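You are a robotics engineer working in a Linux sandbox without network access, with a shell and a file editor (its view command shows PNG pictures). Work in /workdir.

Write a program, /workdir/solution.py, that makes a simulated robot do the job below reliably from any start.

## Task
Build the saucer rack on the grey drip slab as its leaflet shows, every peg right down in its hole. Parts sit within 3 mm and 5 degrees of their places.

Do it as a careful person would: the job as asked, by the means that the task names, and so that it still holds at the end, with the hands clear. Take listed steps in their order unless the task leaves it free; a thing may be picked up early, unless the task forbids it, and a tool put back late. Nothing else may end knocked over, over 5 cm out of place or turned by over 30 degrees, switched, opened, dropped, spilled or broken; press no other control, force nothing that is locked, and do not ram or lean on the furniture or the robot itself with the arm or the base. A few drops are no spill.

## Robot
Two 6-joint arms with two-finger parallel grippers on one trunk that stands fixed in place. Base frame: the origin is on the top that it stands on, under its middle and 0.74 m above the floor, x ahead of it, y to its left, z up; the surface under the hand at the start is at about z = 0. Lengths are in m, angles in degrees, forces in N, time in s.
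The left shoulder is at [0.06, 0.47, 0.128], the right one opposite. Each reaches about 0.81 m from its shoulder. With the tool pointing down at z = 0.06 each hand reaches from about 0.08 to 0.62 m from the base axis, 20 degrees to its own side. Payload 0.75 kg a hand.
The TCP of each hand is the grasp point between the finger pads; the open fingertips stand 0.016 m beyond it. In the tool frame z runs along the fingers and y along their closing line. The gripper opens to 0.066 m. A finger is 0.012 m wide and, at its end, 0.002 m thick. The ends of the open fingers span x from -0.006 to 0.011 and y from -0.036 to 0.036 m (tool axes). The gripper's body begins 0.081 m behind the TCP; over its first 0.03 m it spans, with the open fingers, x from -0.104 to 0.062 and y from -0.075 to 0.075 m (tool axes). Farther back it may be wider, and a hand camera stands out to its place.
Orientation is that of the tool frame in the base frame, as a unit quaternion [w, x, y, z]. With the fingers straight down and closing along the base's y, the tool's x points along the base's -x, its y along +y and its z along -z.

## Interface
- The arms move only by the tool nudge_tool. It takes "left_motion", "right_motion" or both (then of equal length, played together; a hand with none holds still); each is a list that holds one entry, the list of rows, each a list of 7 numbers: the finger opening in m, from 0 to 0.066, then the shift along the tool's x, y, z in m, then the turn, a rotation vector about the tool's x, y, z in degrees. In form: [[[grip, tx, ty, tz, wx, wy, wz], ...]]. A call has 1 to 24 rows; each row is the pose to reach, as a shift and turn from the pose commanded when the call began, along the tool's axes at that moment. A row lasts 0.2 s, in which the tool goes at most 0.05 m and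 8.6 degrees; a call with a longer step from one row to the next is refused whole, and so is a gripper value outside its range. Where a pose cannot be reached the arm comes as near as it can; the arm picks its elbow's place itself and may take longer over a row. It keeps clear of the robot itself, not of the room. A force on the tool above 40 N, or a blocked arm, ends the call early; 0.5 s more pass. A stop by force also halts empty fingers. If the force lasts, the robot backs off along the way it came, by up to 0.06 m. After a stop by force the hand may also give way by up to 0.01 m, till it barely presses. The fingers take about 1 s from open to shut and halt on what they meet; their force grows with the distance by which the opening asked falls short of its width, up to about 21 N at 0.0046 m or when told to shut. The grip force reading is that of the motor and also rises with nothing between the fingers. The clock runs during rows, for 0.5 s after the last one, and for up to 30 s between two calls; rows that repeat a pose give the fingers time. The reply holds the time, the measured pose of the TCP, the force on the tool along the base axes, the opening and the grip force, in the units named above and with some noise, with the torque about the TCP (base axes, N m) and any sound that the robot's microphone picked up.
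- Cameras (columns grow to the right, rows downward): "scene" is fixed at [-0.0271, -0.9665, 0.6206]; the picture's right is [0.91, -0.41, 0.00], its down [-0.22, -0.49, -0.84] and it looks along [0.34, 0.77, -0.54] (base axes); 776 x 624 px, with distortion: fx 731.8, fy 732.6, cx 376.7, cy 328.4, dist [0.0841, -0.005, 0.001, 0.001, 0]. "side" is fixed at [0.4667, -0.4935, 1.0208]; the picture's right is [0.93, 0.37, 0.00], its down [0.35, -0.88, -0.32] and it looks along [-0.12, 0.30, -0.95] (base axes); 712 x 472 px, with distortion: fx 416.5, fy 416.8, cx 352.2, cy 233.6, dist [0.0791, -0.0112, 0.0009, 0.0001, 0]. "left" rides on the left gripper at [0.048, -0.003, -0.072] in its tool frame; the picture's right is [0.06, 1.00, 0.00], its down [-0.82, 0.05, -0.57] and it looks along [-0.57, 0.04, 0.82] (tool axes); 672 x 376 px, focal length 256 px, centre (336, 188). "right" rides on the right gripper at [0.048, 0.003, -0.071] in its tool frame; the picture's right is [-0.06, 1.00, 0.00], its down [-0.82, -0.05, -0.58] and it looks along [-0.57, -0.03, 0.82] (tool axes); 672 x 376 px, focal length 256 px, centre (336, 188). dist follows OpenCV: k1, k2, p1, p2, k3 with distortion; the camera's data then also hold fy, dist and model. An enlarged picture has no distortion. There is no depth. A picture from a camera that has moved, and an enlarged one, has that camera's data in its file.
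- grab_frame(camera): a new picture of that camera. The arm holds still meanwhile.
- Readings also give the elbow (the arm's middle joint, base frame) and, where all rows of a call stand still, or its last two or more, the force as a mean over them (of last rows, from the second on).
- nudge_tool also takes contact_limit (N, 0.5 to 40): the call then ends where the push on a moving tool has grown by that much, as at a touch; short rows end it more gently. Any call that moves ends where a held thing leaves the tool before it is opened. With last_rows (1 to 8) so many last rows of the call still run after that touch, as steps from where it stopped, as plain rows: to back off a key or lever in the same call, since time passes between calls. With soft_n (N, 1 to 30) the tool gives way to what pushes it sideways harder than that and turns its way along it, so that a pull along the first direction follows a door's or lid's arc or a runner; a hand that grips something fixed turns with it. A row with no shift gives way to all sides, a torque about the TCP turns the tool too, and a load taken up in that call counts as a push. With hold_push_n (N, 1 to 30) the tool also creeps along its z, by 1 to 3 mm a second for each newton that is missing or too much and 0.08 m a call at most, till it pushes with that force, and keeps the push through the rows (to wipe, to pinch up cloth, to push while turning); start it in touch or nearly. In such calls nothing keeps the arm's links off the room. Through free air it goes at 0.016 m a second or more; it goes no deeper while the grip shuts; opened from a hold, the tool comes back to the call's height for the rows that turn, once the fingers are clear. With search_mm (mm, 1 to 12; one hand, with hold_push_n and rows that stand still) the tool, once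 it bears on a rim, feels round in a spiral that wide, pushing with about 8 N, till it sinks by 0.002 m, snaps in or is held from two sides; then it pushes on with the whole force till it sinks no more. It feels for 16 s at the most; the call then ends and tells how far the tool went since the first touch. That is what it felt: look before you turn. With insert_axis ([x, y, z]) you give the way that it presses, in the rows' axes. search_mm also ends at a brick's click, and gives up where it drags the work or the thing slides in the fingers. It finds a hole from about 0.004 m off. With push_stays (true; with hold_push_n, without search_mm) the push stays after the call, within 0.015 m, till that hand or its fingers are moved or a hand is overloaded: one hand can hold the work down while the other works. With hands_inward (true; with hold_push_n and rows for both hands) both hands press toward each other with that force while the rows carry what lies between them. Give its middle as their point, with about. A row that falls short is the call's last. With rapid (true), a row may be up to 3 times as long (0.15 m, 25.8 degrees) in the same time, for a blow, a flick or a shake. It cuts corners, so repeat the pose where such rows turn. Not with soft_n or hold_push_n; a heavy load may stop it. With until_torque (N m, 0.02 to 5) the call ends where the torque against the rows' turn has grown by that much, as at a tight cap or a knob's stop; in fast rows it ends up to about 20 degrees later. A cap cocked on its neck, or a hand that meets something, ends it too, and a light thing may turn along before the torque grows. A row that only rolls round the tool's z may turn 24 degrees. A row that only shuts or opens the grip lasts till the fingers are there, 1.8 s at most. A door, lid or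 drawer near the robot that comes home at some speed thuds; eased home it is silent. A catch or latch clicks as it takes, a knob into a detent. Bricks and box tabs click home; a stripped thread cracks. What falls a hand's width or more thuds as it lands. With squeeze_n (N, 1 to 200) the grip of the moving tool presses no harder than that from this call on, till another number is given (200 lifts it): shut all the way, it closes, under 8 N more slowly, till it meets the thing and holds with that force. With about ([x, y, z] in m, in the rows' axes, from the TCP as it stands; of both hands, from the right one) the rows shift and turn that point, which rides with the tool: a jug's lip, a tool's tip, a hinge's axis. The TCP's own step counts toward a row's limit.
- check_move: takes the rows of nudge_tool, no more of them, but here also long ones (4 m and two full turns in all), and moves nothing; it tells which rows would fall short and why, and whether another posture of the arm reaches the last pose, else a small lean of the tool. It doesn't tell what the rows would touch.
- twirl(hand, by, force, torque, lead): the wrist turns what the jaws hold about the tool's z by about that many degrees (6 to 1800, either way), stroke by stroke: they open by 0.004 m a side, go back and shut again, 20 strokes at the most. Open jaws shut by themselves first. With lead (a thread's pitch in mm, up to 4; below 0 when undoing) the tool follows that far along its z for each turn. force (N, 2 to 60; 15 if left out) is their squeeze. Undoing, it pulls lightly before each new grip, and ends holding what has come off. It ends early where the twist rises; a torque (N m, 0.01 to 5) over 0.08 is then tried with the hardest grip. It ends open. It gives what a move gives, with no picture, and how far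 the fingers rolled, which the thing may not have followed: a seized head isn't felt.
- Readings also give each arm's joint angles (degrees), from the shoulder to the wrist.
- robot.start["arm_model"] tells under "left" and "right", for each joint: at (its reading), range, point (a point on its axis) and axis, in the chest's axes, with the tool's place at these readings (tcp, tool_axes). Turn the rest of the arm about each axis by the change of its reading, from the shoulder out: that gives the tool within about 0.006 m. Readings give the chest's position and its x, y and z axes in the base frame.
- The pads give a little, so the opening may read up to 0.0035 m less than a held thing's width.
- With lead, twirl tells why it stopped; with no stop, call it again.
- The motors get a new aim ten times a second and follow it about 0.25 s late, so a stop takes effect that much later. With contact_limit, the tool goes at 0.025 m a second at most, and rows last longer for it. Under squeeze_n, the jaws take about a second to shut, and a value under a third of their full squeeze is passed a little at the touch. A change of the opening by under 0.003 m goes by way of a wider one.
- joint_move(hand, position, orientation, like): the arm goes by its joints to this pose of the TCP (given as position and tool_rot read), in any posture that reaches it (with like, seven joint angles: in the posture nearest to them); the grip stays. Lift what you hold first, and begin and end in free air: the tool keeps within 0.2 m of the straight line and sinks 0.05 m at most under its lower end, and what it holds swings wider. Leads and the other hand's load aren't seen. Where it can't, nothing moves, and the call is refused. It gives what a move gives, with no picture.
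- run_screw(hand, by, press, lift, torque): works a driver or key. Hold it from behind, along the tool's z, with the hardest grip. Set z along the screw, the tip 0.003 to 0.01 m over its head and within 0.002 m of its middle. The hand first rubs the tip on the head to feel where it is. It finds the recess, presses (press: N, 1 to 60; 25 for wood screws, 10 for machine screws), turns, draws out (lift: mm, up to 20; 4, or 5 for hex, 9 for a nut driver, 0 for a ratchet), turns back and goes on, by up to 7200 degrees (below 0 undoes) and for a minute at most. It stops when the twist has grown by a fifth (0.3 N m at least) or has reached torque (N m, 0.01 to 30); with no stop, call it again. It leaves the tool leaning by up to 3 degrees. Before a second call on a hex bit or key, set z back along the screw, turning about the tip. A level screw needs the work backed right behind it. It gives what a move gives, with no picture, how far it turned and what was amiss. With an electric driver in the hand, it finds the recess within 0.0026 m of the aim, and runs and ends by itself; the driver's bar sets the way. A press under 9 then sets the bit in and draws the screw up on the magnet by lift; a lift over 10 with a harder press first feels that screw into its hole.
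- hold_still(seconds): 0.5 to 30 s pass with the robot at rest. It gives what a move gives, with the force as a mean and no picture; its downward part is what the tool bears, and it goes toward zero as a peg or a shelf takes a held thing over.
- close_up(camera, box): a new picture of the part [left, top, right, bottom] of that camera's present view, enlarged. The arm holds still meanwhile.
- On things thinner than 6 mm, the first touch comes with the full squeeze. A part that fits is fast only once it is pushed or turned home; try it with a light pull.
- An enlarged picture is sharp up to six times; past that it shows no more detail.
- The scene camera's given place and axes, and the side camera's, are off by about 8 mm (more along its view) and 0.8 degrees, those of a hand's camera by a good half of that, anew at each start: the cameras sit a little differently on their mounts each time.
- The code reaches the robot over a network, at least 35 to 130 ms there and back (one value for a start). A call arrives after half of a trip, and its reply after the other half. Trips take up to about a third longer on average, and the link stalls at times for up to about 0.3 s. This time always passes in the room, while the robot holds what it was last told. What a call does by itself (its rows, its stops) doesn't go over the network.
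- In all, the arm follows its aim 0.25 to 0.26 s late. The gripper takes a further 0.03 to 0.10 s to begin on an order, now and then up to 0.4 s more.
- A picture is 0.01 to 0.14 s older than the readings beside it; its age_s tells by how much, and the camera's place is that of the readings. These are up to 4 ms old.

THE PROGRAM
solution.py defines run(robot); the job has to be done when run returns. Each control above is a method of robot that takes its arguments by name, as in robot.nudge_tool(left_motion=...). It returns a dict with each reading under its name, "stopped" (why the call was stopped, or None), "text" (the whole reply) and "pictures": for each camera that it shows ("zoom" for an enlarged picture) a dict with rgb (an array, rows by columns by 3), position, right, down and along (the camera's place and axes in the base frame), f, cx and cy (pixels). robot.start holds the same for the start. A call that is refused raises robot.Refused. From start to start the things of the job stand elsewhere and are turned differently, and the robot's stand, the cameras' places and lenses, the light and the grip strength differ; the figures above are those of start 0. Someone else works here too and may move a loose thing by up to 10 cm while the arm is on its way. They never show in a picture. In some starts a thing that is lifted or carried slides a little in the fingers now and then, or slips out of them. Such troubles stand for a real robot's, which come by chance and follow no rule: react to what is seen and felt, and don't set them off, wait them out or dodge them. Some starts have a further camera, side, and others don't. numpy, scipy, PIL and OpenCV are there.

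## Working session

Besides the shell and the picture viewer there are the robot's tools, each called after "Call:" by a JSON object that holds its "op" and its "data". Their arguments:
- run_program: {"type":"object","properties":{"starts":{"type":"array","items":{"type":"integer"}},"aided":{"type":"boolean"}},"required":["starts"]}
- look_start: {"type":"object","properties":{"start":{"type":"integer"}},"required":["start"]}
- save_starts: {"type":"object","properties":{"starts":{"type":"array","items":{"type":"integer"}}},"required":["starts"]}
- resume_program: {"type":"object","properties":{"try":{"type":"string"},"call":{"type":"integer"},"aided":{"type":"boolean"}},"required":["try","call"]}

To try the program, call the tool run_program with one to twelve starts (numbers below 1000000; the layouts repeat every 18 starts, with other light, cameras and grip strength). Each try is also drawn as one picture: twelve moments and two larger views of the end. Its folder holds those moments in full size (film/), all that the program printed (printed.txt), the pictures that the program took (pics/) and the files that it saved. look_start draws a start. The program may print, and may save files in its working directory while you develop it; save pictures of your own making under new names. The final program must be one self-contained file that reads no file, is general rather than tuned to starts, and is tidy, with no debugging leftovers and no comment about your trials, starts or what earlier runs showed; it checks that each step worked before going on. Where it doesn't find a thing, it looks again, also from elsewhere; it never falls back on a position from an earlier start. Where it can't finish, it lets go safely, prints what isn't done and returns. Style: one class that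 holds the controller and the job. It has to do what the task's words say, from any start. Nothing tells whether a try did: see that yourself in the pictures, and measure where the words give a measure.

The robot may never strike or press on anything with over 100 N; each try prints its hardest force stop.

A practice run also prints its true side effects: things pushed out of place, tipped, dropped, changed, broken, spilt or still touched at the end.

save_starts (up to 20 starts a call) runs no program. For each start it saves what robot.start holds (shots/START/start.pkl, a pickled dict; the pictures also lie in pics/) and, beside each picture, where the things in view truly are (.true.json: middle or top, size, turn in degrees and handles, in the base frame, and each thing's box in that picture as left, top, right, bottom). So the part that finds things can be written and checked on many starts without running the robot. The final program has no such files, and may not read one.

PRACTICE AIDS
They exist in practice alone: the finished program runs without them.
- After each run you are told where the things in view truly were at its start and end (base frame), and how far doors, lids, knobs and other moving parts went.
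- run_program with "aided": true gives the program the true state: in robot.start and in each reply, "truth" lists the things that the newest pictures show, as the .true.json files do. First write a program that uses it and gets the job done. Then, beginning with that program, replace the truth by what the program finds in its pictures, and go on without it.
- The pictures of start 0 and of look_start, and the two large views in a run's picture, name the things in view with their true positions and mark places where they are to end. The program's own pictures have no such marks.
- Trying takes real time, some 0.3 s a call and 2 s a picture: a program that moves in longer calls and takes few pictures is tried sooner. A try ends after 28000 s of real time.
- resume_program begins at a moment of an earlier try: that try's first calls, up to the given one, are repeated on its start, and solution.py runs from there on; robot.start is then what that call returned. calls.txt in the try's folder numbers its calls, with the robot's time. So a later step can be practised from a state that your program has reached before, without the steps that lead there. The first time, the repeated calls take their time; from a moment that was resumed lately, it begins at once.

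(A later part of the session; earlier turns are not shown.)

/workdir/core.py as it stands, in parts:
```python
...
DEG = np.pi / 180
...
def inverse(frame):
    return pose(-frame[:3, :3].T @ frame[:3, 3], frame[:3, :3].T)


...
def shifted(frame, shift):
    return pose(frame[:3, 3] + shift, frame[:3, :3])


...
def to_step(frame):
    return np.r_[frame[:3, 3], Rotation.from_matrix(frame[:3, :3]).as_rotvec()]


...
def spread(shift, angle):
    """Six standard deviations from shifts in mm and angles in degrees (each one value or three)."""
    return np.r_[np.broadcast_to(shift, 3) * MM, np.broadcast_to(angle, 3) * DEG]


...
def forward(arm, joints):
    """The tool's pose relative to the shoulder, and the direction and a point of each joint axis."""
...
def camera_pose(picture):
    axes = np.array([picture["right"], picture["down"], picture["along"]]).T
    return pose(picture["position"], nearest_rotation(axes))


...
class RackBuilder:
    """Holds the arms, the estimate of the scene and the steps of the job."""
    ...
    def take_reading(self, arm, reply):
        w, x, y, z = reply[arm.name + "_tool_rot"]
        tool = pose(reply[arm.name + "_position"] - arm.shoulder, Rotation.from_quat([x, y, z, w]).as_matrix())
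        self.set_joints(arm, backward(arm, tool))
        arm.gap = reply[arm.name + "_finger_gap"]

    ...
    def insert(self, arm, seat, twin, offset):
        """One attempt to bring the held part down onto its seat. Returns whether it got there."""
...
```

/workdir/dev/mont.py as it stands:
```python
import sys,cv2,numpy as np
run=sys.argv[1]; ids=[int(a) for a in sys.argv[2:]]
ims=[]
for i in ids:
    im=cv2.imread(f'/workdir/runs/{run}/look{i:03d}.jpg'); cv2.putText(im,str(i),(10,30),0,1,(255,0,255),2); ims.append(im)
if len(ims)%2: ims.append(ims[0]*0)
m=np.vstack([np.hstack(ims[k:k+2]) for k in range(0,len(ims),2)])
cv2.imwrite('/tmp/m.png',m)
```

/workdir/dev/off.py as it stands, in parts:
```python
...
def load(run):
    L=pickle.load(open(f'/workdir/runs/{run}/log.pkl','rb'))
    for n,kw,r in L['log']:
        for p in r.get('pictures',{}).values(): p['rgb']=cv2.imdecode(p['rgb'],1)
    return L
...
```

```bash
cd /workdir/dev && export OMP_NUM_THREADS=1; (python3 replay.py core013 013_start104 > /tmp/r104.txt 2>&1 &); (python3 replay.py core013 013_start90 > /tmp/r90.txt 2>&1 &) ; cd ..; python3 - <<'E'
import pickle,cv2,numpy as np
L=pickle.load(open('/workdir/runs/013_start104/log.pkl','rb'))['log']
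ims=[]
for k,(n,kw,r) in enumerate(L[80:126]):
    if n=='grab_frame':
        T=r['truth']; T=T['things'] if isinstance(T,dict) else T
        t=[t for t in T if t['name']=='peg rail' and t['centre'][0]>0.34]
        if t and len(ims)<6:
            print(k+80,t[0]); im=cv2.imdecode(r['pictures']['right']['rgb'],1)[...,::-1]
            ims.append(cv2.resize(np.clip(im*(200/np.percentile(im,90)),0,255).astype(np.uint8),None,fx=1.4,fy=1.4,interpolation=cv2.INTER_CUBIC))
cv2.imwrite('/tmp/m.png',np.vstack([np.hstack(ims[k:k+2]) for k in (0,2,4)]))
E
sed -n 20,75p runs/013_start90/trace.txt | grep -v "look[0-9]*  *$" | cut -c1-160; sed -n 405,424p runs/013_start97/trace.txt | cut -c1-250; grep "NEW holder" runs/013_start97/trace.txt
```

```text
81 {'name': 'peg rail', 'centre': [0.358, -0.158, 0.014], 'size': [0.228, 0.022, 0.018], 'yaw': -91.0, 'tilt': 146, 'foot_top_z': [0.0, 0.027]}
83 {'name': 'peg rail', 'centre': [0.358, -0.158, 0.014], 'size': [0.228, 0.022, 0.018], 'yaw': -91.0, 'tilt': 146, 'foot_top_z': [0.0, 0.027]}
85 {'name': 'peg rail', 'centre': [0.358, -0.158, 0.014], 'size': [0.228, 0.022, 0.018], 'yaw': -91.0, 'tilt': 146, 'foot_top_z': [0.0, 0.027]}
87 {'name': 'peg rail', 'centre': [0.358, -0.158, 0.014], 'size': [0.228, 0.022, 0.018], 'yaw': -91.0, 'tilt': 146, 'foot_top_z': [0.0, 0.027]}
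89 {'name': 'peg rail', 'centre': [0.358, -0.158, 0.014], 'size': [0.228, 0.022, 0.018], 'yaw': -91.0, 'tilt': 146, 'foot_top_z': [0.0, 0.027]}
91 {'name': 'peg rail', 'centre': [0.358, -0.158, 0.014], 'size': [0.228, 0.022, 0.018], 'yaw': -91.0, 'tilt': 146, 'foot_top_z': [0.0, 0.027]}
  44.5 c25       look4  slab#5 1.00/32 d[-2.5 -2.5 -0.4]; pins#6 1.00/40 d[-2.5 -2.5 -0.4]
  44.5 c25       look10  slab#5 0.96/45 d[0.3 4.4 -2.6]; pins#6 1.00/47 d[0.3 4.4 -2.6]
  44.5 c25       look11  slab#5 0.97/63 d[3.2 0.3 -0.5]; pins#6 0.88/60 d[3.2 0.3 -0.5]
  44.5 c25     NEW holder#7 in None [294.0 50.0 0.0 0.0 0.0 12.5]
  44.5 c25     NEW rail#8 in None [450.0 -224.0 0.0 0.0 0.0 90.0]
  44.5 c25     NEW rail#9 in None [382.0 -182.0 0.0 0.0 0.0 85.0]
  44.5 c25     NEW bar#10 in None [504.0 -510.0 0.0 0.0 0.0 160.0]
  44.5 c25     NEW bar#11 in None [376.0 -416.0 0.0 0.0 0.0 67.5]
  44.5 c25       look1  holder#7 0.74/27 d[1.5 -1.7 -0.7]
  44.5 c25       look2  holder#7 0.75/64 d[1.4 -1.6 -0.5]
  44.5 c25       look5  holder#7 0.68/44 d[1.5 -1.6 -0.5]
  44.5 c25       look6  holder#7 0.73/11 d[1.4 -1.5 -0.5]
  44.5 c25       look7  bar#10 0.80/35 d[0.4 0.1 -1.7]
  44.5 c25       look8  bar#10 0.98/44 d[0.3 0.0 -2.1]
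  44.5 c25       look10  holder#7 0.93/14 d[1.6 -1.8 -0.3]; bar#10 0.97/40 d[0.3 0.3 -2.1]
  44.5 c25     NEW tall peg#12 in holder#7 [386.0 47.3 6.0 0.0 -0.0 13.1]
  44.5 c25      try tall peg 0.60 [344.1 38.4 -35.0 0.4 -0.9 13.3]
  44.5 c25     NEW tall peg#13 in holder#7 [257.4 17.4 6.0 0.0 -0.0 13.1]
  44.5 c25      try tall peg 0.60 [344.1 38.4 -35.0 0.4 -0.9 13.3]
  44.5 c25     NEW tall peg#14 in holder#7 [247.5 60.3 6.0 0.0 -0.0 13.1]
  44.5 c25      try tall peg 0.60 [344.1 38.4 -35.0 0.4 -0.9 13.3]
  44.5 c25     NEW tall peg#15 in holder#7 [333.2 80.2 6.0 0.0 -0.0 13.1]
  44.5 c25     NEW short peg#16 in holder#7 [300.3 27.4 6.0 0.0 -0.0 13.1]
  44.5 c25     NEW short peg#17 in holder#7 [343.2 37.3 6.0 0.0 -0.0 13.1]
  44.5 c25     NEW short peg#18 in holder#7 [290.3 70.2 6.0 0.0 -0.0 13.1]
  44.5 c25     NEW short peg#19 in holder#7 [376.1 90.1 6.0 0.0 -0.0 13.1]
  44.5 c25     NEW short peg#20 in holder#7 [214.6 7.4 6.0 0.0 -0.0 13.1]
  44.5 c25     NEW short peg#21 in holder#7 [204.6 50.3 6.0 0.0 -0.0 13.1]
  44.5 c25      try cup 0.99 [152.9 -270.5 0.7 -0.4 -0.1 -173.8]
  44.5 c25      try cup 0.99 [153.3 -270.4 80.3 179.6 9.9 -0.5]
  44.5 c25      try cup 0.20 [570.6 -216.4 77.2 64.7 72.4 -59.9]
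  44.5 c25      try cup 0.12 [594.3 -294.4 59.5 -55.3 -70.2 -68.1]
  44.5 c25      try cup 0.20 [572.9 -120.9 91.1 76.5 78.6 -63.3]
  44.5 c25      try cup 0.23 [569.1 -199.0 79.1 -68.1 -61.1 -75.4]
  44.5 c25      try cup 0.15 [615.7 -267.3 40.2 -68.0 -9.6 163.8]
  44.5 c25      try cup 0.14 [557.8 -274.8 96.3 -161.6 5.1 -69.0]
 392.6 c259      look109  HELD 1.00/40 d[-0.1 -0.0 0.0 -0.0 0.0 -0.0] sd[0.5 0.2 0.4 0.1 0.5 0.8]
 392.6 c259       slip gain 0.0 [-0.0 -0.0 -0.0 0.0 0.0 0.0] 
 392.6 c260      look110 zoom HELD 0.97/112 d[-0.0 0.0 -0.0 0.0 0.1 0.0] sd[0.4 0.2 0.3 0.1 0.4 0.8]
 395.3 c261      PUSH z78 err [0.7 1.5 2.8] [0.1 -0.1 -0.2] F [0.0 0.2 12.1] gap 8.4
 395.3 c262      look111  HELD 1.00/26 d[-0.2 -0.2 0.1 -0.1 0.1 -0.0] sd[0.6 0.2 0.4 0.2 0.6 0.8]
 395.3 c262       slip gain 0.0 [-0.0 -0.0 -0.0 0.0 0.0 0.0] 
 395.3 c263      look112 zoom HELD 0.97/76 d[-0.3 -0.2 -0.0 -0.2 0.3 -0.0] sd[0.5 0.2 0.3 0.1 0.6 0.8]
 395.3 c263    insert True [-0.3 -0.5] feet [0.0 0.8 0.0]
 397.8 c264      PUSH z80 err [0.5 1.2 0.0] [-0.2 0.1 -0.1] F [3.2 4.1 0.0] gap 8.4
 399.4 c265      grip 0.022 gap 22.6 0.0
 401.4 c266      go z126 err [-0.8 -0.9 -1.5] [-0.3 0.2 -0.2] F [-0.1 -0.5 -3.0] gap 22.6
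 401.4 c267      look113  
 401.4 c267    plan right short peg#18 slab#5 1.35
 401.4 c267  PICK right short peg#18 [352.0 79.7 6.0] pitch 18 [0.0 0.0 63.0] yaw 90 real 764
 407.1 c268      travel right [352.2 78.2 125.0] err [1.0 4.3 -9.2] gap 22.6
 407.1 c269      look114  holder#7 0.00/41 d[0.0 0.0 0.0]; tall peg#13 0.00/152 d[0.0 0.0 0.0]; tall peg#14 0.00/31 d[0.0 0.0 0.0]; tall peg#15 0.00/33 d[0.0 0.0 0.0]; short peg#18 0.00/75 d[0.0 0.0 0.0]
 407.1 c269    FORGET holder#7 [267.5 47.0 -0.0]
 407.1 c269    !! pick the holder is not where it should be
 407.1 c269  PRINT Setback: the holder is not where it should be.
 407.1 c269  RECOVER real 771
  46.4 c25     NEW holder#7 in None [268.0 48.0 0.0 0.0 0.0 7.5]
 458.0 c296    NEW holder#23 in None [268.0 46.0 0.0 0.0 0.0 7.5]
```

View /tmp/m.png

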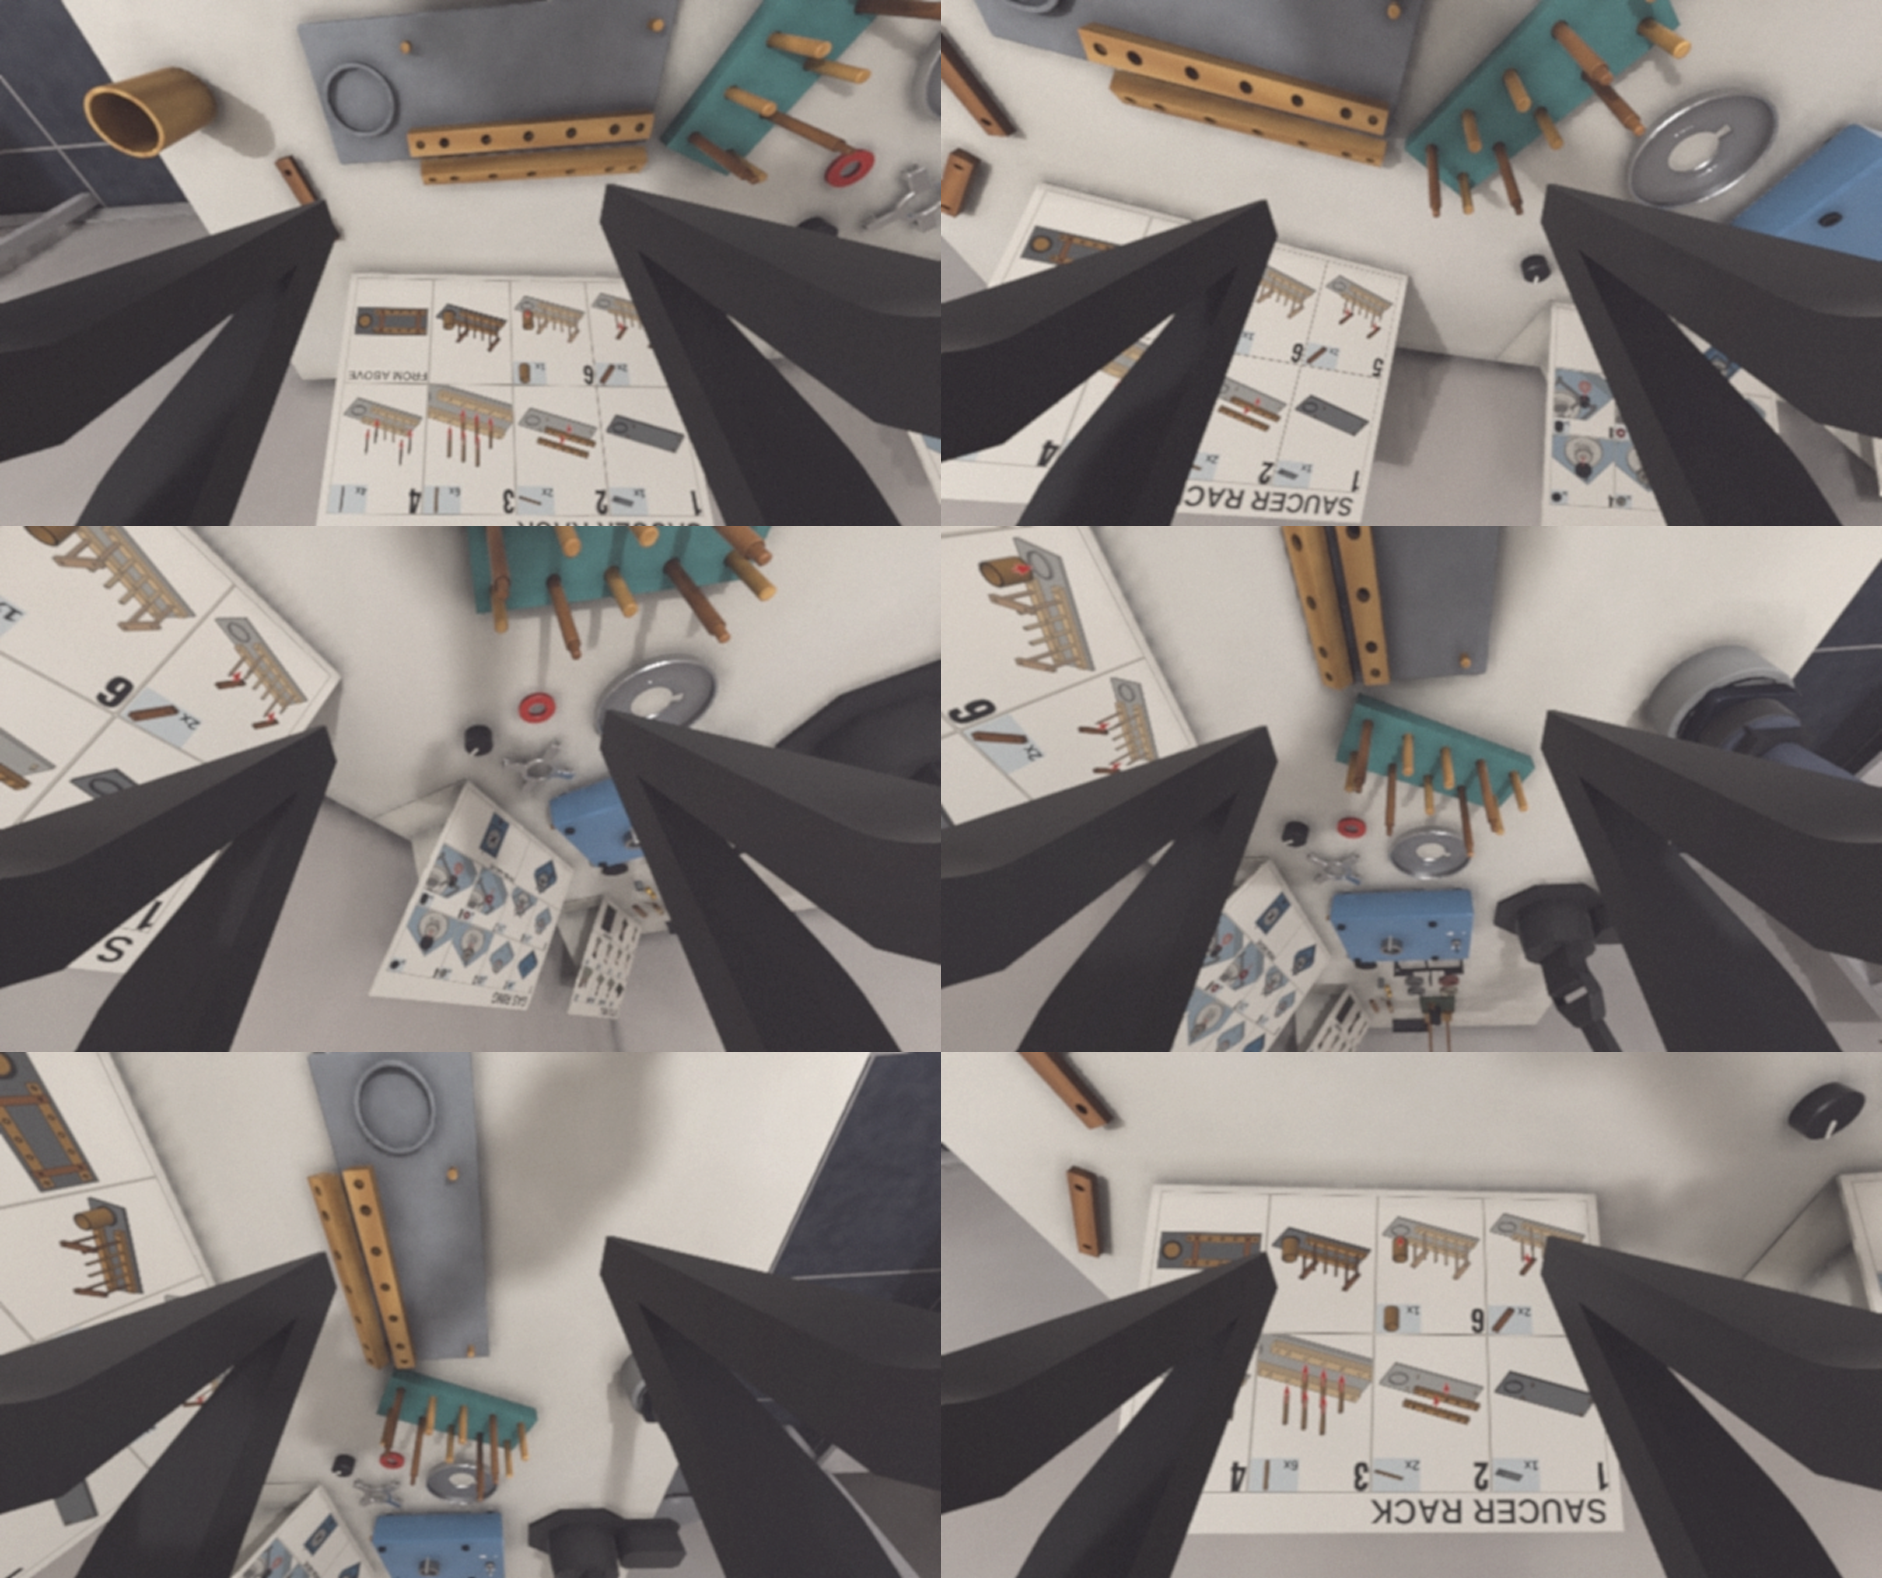

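```bash
cd /workdir && python3 - <<'E'
import pickle,cv2,numpy as np
np.set_printoptions(precision=4,suppress=True,linewidth=200)
L=pickle.load(open('/workdir/runs/013_start97/log.pkl','rb'))['log']
for k in range(265,272):
    n,kw,r=L[k]
    print(k,n,r.get('time_s'),r.get('right_position'),r.get('right_joint angles'),r.get('right_wrist_force'),{c:(p['position'],p.get('age_s')) for c,p in r['pictures'].items()}, len(kw['right_motion'][0]) if 'right_motion' in kw else '')
    if k==267: print(r['text']); print(np.array(kw['right_motion'][0])[-8:])
E
python3 dev/mont.py 013_start97 113 114
```

```text
265 nudge_tool 401.4 [0.2475, -0.1823, 0.1256] [61.1, 0.1, 0.0, 110.2, -7.7, 69.6, 64.4] [-0.1, -0.5, -3.0] {} 7
266 grab_frame None None None None {'right': (array([ 0.1926, -0.1749,  0.1909]), 0.09)} 
267 nudge_tool 407.1 [0.3373, 0.0717, 0.1215] [58.2, 57.5, 0.0, 18.3, 14.6, 94.9, -39.1] [2.2, 4.6, 0.4] {} 22
time_s: 407.1
left_position: [0.2967, 0.403, 0.2682]
left_tool_rot: [0.002, -0.002, 1.0, -0.011]
left_wrist_force: [-0.5, -0.4, 0.3]
left_ft_torque: [0.01, 0.0, 0.0]
left_finger_gap: 0.066
left_finger_force: 0.0
left_joint angles: [14.9, -21.3, 0.0, 103.8, 1.1, 97.0, 15.2]
left_elbow: [0.0091, 0.4838, 0.429]
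right_position: [0.3373, 0.0717, 0.1215]
right_tool_rot: [-0.058, 0.756, -0.638, -0.137]
right_wrist_force: [2.2, 4.6, 0.4]
right_ft_torque: [-0.05, 0.01, -0.05]
right_finger_gap: 0.0226
right_finger_force: 0.0
right_joint angles: [58.2, 57.5, 0.0, 18.3, 14.6, 94.9, -39.1]
right_elbow: [0.2098, -0.2278, 0.2389]
right joints allow a turn about the tool's z of: [210.0, -130.0]
chest position: [0.0001, 0.0001, 0.1279]
chest axes: [[1.0, 0.0, 0.0], [0.0, 1.0, 0.0], [0.0, 0.0, 1.0]]
[[  0.022   -0.0307   0.112   -0.0615 -16.7831   2.1972 -66.7411]
 [  0.022   -0.0447   0.1426  -0.0588 -18.6992   1.2248 -73.0003]
 [  0.022   -0.0582   0.1729  -0.0512 -20.5772   0.055  -79.2454]
 [  0.022   -0.0703   0.2018  -0.0379 -22.3971  -1.3094 -85.4782]
 [  0.022   -0.08     0.2277  -0.0185 -24.1339  -2.8605 -91.6899]
 [  0.022   -0.0846   0.2425  -0.0023 -25.2374  -3.9971 -95.8267]
 [  0.022   -0.0862   0.2488   0.0066 -25.7723  -4.5973 -97.8988]
 [  0.022   -0.0862   0.2488   0.0066 -25.7723  -4.5973 -97.8988]]
268 grab_frame None None None None {'right': (array([0.3513, 0.0074, 0.1765]), 0.098)} 
269 hold_still 409.0 [0.337, 0.0708, 0.1192] [58.1, 57.5, 0.0, 18.8, 14.6, 94.9, -39.1] [3.3, 4.5, 0.8] {} 
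270 hold_still 410.6 [0.3371, 0.0707, 0.1192] [58.1, 57.5, 0.0, 18.8, 14.6, 94.9, -39.1] [1.8, 4.6, 0.6] {} 
271 nudge_tool 412.8 [0.337, 0.0674, 0.1647] [57.8, 48.6, 0.0, 27.8, 15.0, 89.7, -40.2] [-3.1, -6.5, -2.3] {} 8
```

View /tmp/m.png

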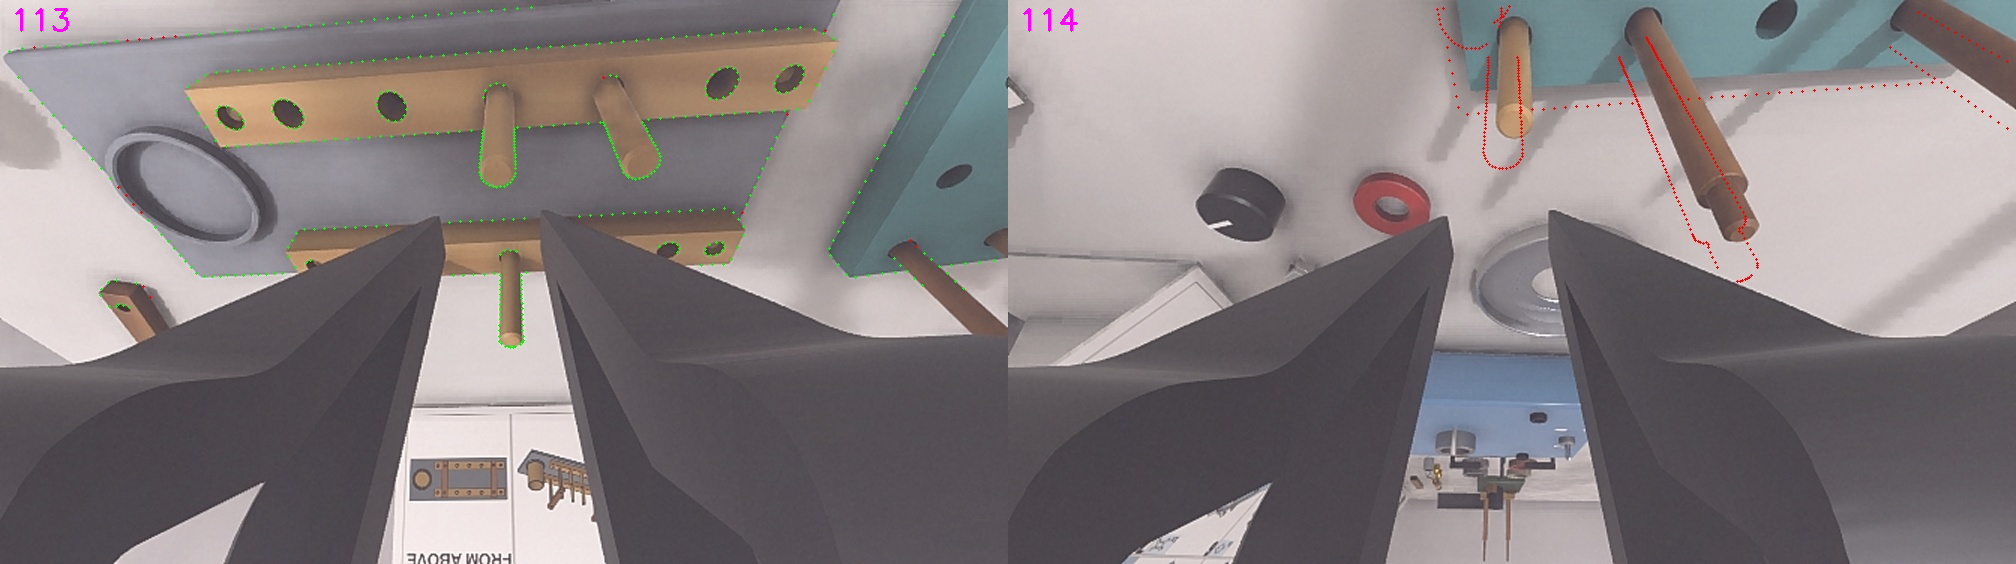

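```bash
cd /workdir/dev && cat > /tmp/j.py <<'E'
import sys; sys.path.insert(0,'/workdir/dev')
from off import *
L=pickle.load(open('/workdir/runs/013_start97/log.pkl','rb'))
b=RackBuilder(Record(start=L['start'])); a=b.right
rows=[]
for k,(n,kw,r) in enumerate(L['log']):
    if 'right_position' in r:
        b.take_reading(a,r); q=np.delete(r['right_joint angles'],2); rows.append([k,q[2],*(a.joints/DEG-q)])
    elif 'right' in r['pictures'] and n=='grab_frame':
        cam=shifted(forward(a,a.joints)[0],a.shoulder)@a.given_mount; d=to_step(inverse(cam)@camera_pose(r['pictures']['right']))
        if np.abs(d[:3]).max()>0.0007 or np.abs(d[3:]).max()>0.15*DEG: print(k,'pic vs reading',d/spread(1,1),r['pictures']['right']['age_s'])
rows=np.array(rows); print(rows[np.argsort(rows[:,1])][:14]); print(rows[:,2:].std(0), rows[:,2:].mean(0))
E
python3 /tmp/j.py
```

```text
10 pic vs reading [-0.8  -0.5  -0.13  0.04 -0.03  0.06] 0.081
12 pic vs reading [-0.95 -0.36 -0.31  0.03 -0.03  0.02] 0.078
22 pic vs reading [-0.71 -0.1  -0.22 -0.03  0.08 -0.01] 0.086
34 pic vs reading [-0.83 -0.04 -0.04 -0.03  0.01  0.02] 0.101
38 pic vs reading [-0.75 -0.22 -0.06 -0.03  0.01 -0.05] 0.079
48 pic vs reading [-0.72 -0.5  -0.33 -0.02 -0.07  0.06] 0.101
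50 pic vs reading [-0.23 -0.56 -0.32 -0.03 -0.17  0.02] 0.079
69 pic vs reading [-0.74 -0.62 -0.08 -0.03 -0.09 -0.09] 0.106
71 pic vs reading [-0.87 -0.34 -0.05 -0.01  0.02  0.02] 0.091
279 pic vs reading [-0.78 -0.33  0.07 -0.01 -0.05  0.03] 0.098
283 pic vs reading [-0.58 -0.13 -0.33 -0.05 -0.18  0.05] 0.081
335 pic vs reading [-0.37 -0.21  0.17  0.02 -0.04  0.17] 0.078
394 pic vs reading [-0.84 -0.06  0.05  0.04 -0.05  0.11] 0.081
399 pic vs reading [-0.73 -0.07  0.02 -0.02 -0.03 -0.06] 0.107
420 pic vs reading [-0.77 -0.09  0.07 -0.09 -0.    0.01] 0.095
429 pic vs reading [-0.85 -0.55 -0.01 -0.01  0.03 -0.01] 0.092
512 pic vs reading [ 0.74  0.1  -2.02  0.04  0.19  0.13] 0.1
585 pic vs reading [-0.72 -0.24 -0.45  0.03  0.   -0.02] 0.103
[[267.    18.3   -0.04  -0.03   0.08   0.02   0.01   0.03]
 [269.    18.8    0.02  -0.52   0.97   0.05  -0.54  -0.03]
 [270.    18.8    0.01  -0.56   1.05   0.06  -0.57  -0.05]
 [297.    22.1   -0.02   0.39  -0.9    0.03   0.5    0.17]
 [421.    23.6    0.04  -0.37   0.64   0.04  -0.46   0.02]
 [419.    24.5    0.06  -0.15   0.29  -0.1   -0.1    0.1 ]
 [272.    26.7    0.01  -0.29   0.65   0.04  -0.43  -0.09]
 [271.    27.8    0.05   0.03  -0.03  -0.06   0.06   0.17]
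 [393.    28.2   -0.    -0.14   0.31  -0.05  -0.26  -0.01]
 [391.    28.5   -0.03  -0.02  -0.08   0.     0.08  -0.  ]
 [448.    28.7   -0.04   0.12  -0.13   0.03   0.14   0.15]
 [428.    32.5    0.05  -0.12   0.15  -0.02  -0.1    0.08]
 [398.    33.4   -0.05  -0.07   0.19   0.02  -0.13   0.11]
 [223.    34.4    0.04  -0.1    0.24  -0.12  -0.17   0.06]]
[0.04 0.07 0.13 0.06 0.09 0.07] [ 0.01 -0.04  0.03 -0.02 -0.03  0.06]
```

```bash
cd /workdir/dev && python3 - <<'E'
import pickle,numpy as np
L=pickle.load(open('/workdir/runs/013_start97/log.pkl','rb'))['log']
for k,(n,kw,r) in enumerate(L):
    if n=='grab_frame' and 200<k<300:
        T=r['truth']; T=T['things'] if isinstance(T,dict) else T
        print(k,[(t['name'][0],t['centre'],t['tilt']) for t in T if t['name'] in('peg holder','tall peg')])
E
sed -n 424,470p ../runs/013_start97/trace.txt | grep -v "look[0-9]*  *$" | cut -c1-220
```

```text
201 [('t', [0.286, 0.08, 0.062], 0), ('t', [0.335, 0.042, 0.062], 0), ('t', [0.198, 0.068, 0.062], 0), ('t', [0.204, 0.024, 0.062], 0), ('p', [0.245, 0.052, 0.011], 0)]
204 [('t', [0.286, 0.08, 0.062], 0), ('t', [0.335, 0.042, 0.062], 0), ('t', [0.198, 0.068, 0.062], 0), ('t', [0.204, 0.024, 0.062], 0)]
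207 [('t', [0.286, 0.08, 0.062], 0), ('t', [0.335, 0.042, 0.062], 0), ('t', [0.198, 0.068, 0.062], 0), ('t', [0.204, 0.024, 0.062], 0)]
214 [('t', [0.286, 0.08, 0.062], 0), ('t', [0.335, 0.042, 0.062], 0), ('t', [0.198, 0.068, 0.062], 0), ('t', [0.204, 0.024, 0.062], 0)]
217 [('t', [0.286, 0.08, 0.062], 0), ('t', [0.335, 0.042, 0.062], 0), ('t', [0.198, 0.068, 0.062], 0), ('t', [0.204, 0.024, 0.062], 0)]
222 [('t', [0.286, 0.08, 0.062], 0), ('t', [0.335, 0.042, 0.062], 0), ('t', [0.198, 0.068, 0.062], 0), ('t', [0.204, 0.024, 0.062], 0)]
224 [('t', [0.286, 0.08, 0.062], 0), ('t', [0.335, 0.042, 0.062], 0), ('t', [0.198, 0.068, 0.062], 0), ('t', [0.204, 0.024, 0.062], 0), ('p', [0.245, 0.052, 0.011], 0)]
226 [('t', [0.286, 0.08, 0.062], 0), ('t', [0.335, 0.042, 0.062], 0), ('t', [0.198, 0.068, 0.062], 0), ('t', [0.204, 0.024, 0.062], 0), ('p', [0.245, 0.052, 0.011], 0)]
232 [('t', [0.286, 0.08, 0.062], 0), ('t', [0.335, 0.042, 0.062], 0), ('t', [0.198, 0.068, 0.062], 0), ('t', [0.204, 0.024, 0.062], 0), ('p', [0.245, 0.052, 0.011], 0)]
235 [('t', [0.286, 0.08, 0.062], 0), ('t', [0.335, 0.042, 0.062], 0), ('t', [0.198, 0.068, 0.062], 0), ('t', [0.204, 0.024, 0.062], 0)]
238 [('t', [0.286, 0.08, 0.062], 0), ('t', [0.335, 0.042, 0.062], 0), ('t', [0.198, 0.068, 0.062], 0), ('t', [0.204, 0.024, 0.062], 0)]
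245 [('t', [0.286, 0.08, 0.062], 0), ('t', [0.335, 0.042, 0.062], 0), ('t', [0.198, 0.068, 0.062], 0), ('t', [0.204, 0.024, 0.062], 0)]
248 [('t', [0.286, 0.08, 0.062], 0), ('t', [0.335, 0.042, 0.062], 0), ('t', [0.198, 0.068, 0.062], 0), ('t', [0.204, 0.024, 0.062], 0)]
251 [('t', [0.286, 0.08, 0.062], 0), ('t', [0.335, 0.042, 0.062], 0), ('t', [0.198, 0.068, 0.062], 0), ('t', [0.204, 0.024, 0.062], 0)]
254 [('t', [0.286, 0.08, 0.062], 0), ('t', [0.335, 0.042, 0.062], 0), ('t', [0.198, 0.068, 0.062], 0), ('t', [0.204, 0.024, 0.062], 0)]
258 [('t', [0.286, 0.08, 0.062], 0), ('t', [0.335, 0.042, 0.062], 0), ('t', [0.198, 0.068, 0.062], 0), ('t', [0.204, 0.024, 0.062], 0)]
261 [('t', [0.286, 0.08, 0.062], 0), ('t', [0.335, 0.042, 0.062], 0), ('t', [0.198, 0.068, 0.062], 0), ('t', [0.204, 0.024, 0.062], 0)]
266 [('t', [0.286, 0.08, 0.062], 0), ('t', [0.335, 0.042, 0.062], 0), ('t', [0.198, 0.068, 0.062], 0), ('t', [0.204, 0.024, 0.062], 0)]
268 [('t', [0.286, 0.08, 0.062], 0), ('t', [0.335, 0.042, 0.062], 0), ('t', [0.198, 0.068, 0.062], 0), ('t', [0.204, 0.024, 0.062], 0), ('p', [0.245, 0.052, 0.011], 0)]
275 [('t', [0.286, 0.08, 0.062], 0), ('t', [0.335, 0.042, 0.062], 0), ('t', [0.198, 0.068, 0.062], 0), ('t', [0.204, 0.024, 0.062], 0)]
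277 [('t', [0.286, 0.08, 0.062], 0), ('t', [0.335, 0.042, 0.062], 0), ('t', [0.198, 0.068, 0.062], 0), ('t', [0.204, 0.024, 0.062], 0)]
279 [('t', [0.286, 0.08, 0.062], 0), ('t', [0.335, 0.042, 0.062], 0), ('t', [0.198, 0.068, 0.062], 0), ('t', [0.204, 0.024, 0.062], 0)]
281 [('t', [0.286, 0.08, 0.062], 0), ('t', [0.335, 0.042, 0.062], 0), ('t', [0.198, 0.068, 0.062], 0), ('t', [0.204, 0.024, 0.062], 0)]
283 [('t', [0.286, 0.08, 0.062], 0), ('t', [0.335, 0.042, 0.062], 0), ('t', [0.198, 0.068, 0.062], 0), ('t', [0.204, 0.024, 0.062], 0)]
285 [('t', [0.286, 0.08, 0.062], 0), ('t', [0.335, 0.042, 0.062], 0), ('t', [0.198, 0.068, 0.062], 0), ('t', [0.204, 0.024, 0.062], 0)]
287 [('t', [0.286, 0.08, 0.062], 0), ('t', [0.335, 0.042, 0.062], 0), ('t', [0.198, 0.068, 0.062], 0), ('t', [0.204, 0.024, 0.062], 0)]
289 [('t', [0.286, 0.08, 0.062], 0), ('t', [0.335, 0.042, 0.062], 0), ('t', [0.198, 0.068, 0.062], 0), ('t', [0.204, 0.024, 0.062], 0)]
291 [('t', [0.286, 0.08, 0.062], 0), ('t', [0.335, 0.042, 0.062], 0), ('t', [0.198, 0.068, 0.062], 0), ('t', [0.204, 0.024, 0.062], 0)]
293 [('t', [0.286, 0.08, 0.062], 0), ('t', [0.335, 0.042, 0.062], 0), ('t', [0.198, 0.068, 0.062], 0), ('t', [0.204, 0.024, 0.062], 0)]
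295 [('t', [0.286, 0.08, 0.062], 0), ('t', [0.335, 0.042, 0.062], 0), ('t', [0.198, 0.068, 0.062], 0), ('t', [0.204, 0.024, 0.062], 0)]
299 [('t', [0.286, 0.08, 0.062], 0), ('t', [0.335, 0.042, 0.062], 0), ('t', [0.198, 0.068, 0.062], 0), ('t', [0.204, 0.024, 0.062], 0), ('p', [0.245, 0.052, 0.011], 0)]
 407.1 c269  RECOVER real 771
 409.0 c270  RECOVER real 773
 412.8 c272  SEARCH real 777
 414.9 c273      grip 0.066 gap 66.0 0.1
 421.3 c275      travel right [240.0 -210.0 310.0] err [-0.4 -3.4 4.8] gap 66.0
 424.3 c277      travel right [220.0 -50.0 280.0] err [-3.2 0.4 -3.9] gap 66.0
 427.7 c279      travel right [330.0 -40.0 270.0] err [-3.7 2.0 3.6] gap 66.0
 430.8 c281      travel right [280.0 -150.0 270.0] err [1.1 -0.2 -3.6] gap 66.0
 433.8 c283      travel right [220.0 -300.0 280.0] err [-0.8 0.1 2.8] gap 66.0
 438.7 c285      travel right [380.0 -140.0 270.0] err [2.8 -1.4 3.1] gap 66.0
 441.7 c287      travel right [380.0 -300.0 300.0] err [-0.0 2.1 -2.7] gap 66.0
 444.8 c289      travel right [420.0 -480.0 300.0] err [-0.2 -3.1 -5.0] gap 66.0
 449.6 c291      travel right [270.0 -330.0 300.0] err [-1.3 -2.0 1.9] gap 66.0
 454.4 c293      travel right [270.0 -470.0 300.0] err [0.5 0.5 -0.3] gap 66.0
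 458.0 c295      travel right [170.0 -220.0 300.0] err [-4.3 -2.3 -5.3] gap 66.0
 458.0 c296    NEW holder#23 in None [268.0 46.0 0.0 0.0 0.0 7.5]
 458.0 c296    NEW tall peg#24 in holder#23 [308.6 74.5 6.0 0.0 -0.0 7.3]
 458.0 c296    NEW tall peg#25 in holder#23 [357.8 36.5 6.0 0.0 -0.0 7.3]
 458.0 c296    NEW tall peg#26 in holder#23 [221.3 63.4 6.0 0.0 -0.0 7.3]
 458.0 c296    NEW tall peg#27 in holder#23 [226.9 19.8 6.0 0.0 -0.0 7.3]
 458.0 c296    NEW short peg#28 in holder#23 [352.3 80.1 6.0 0.0 -0.0 7.3]
```

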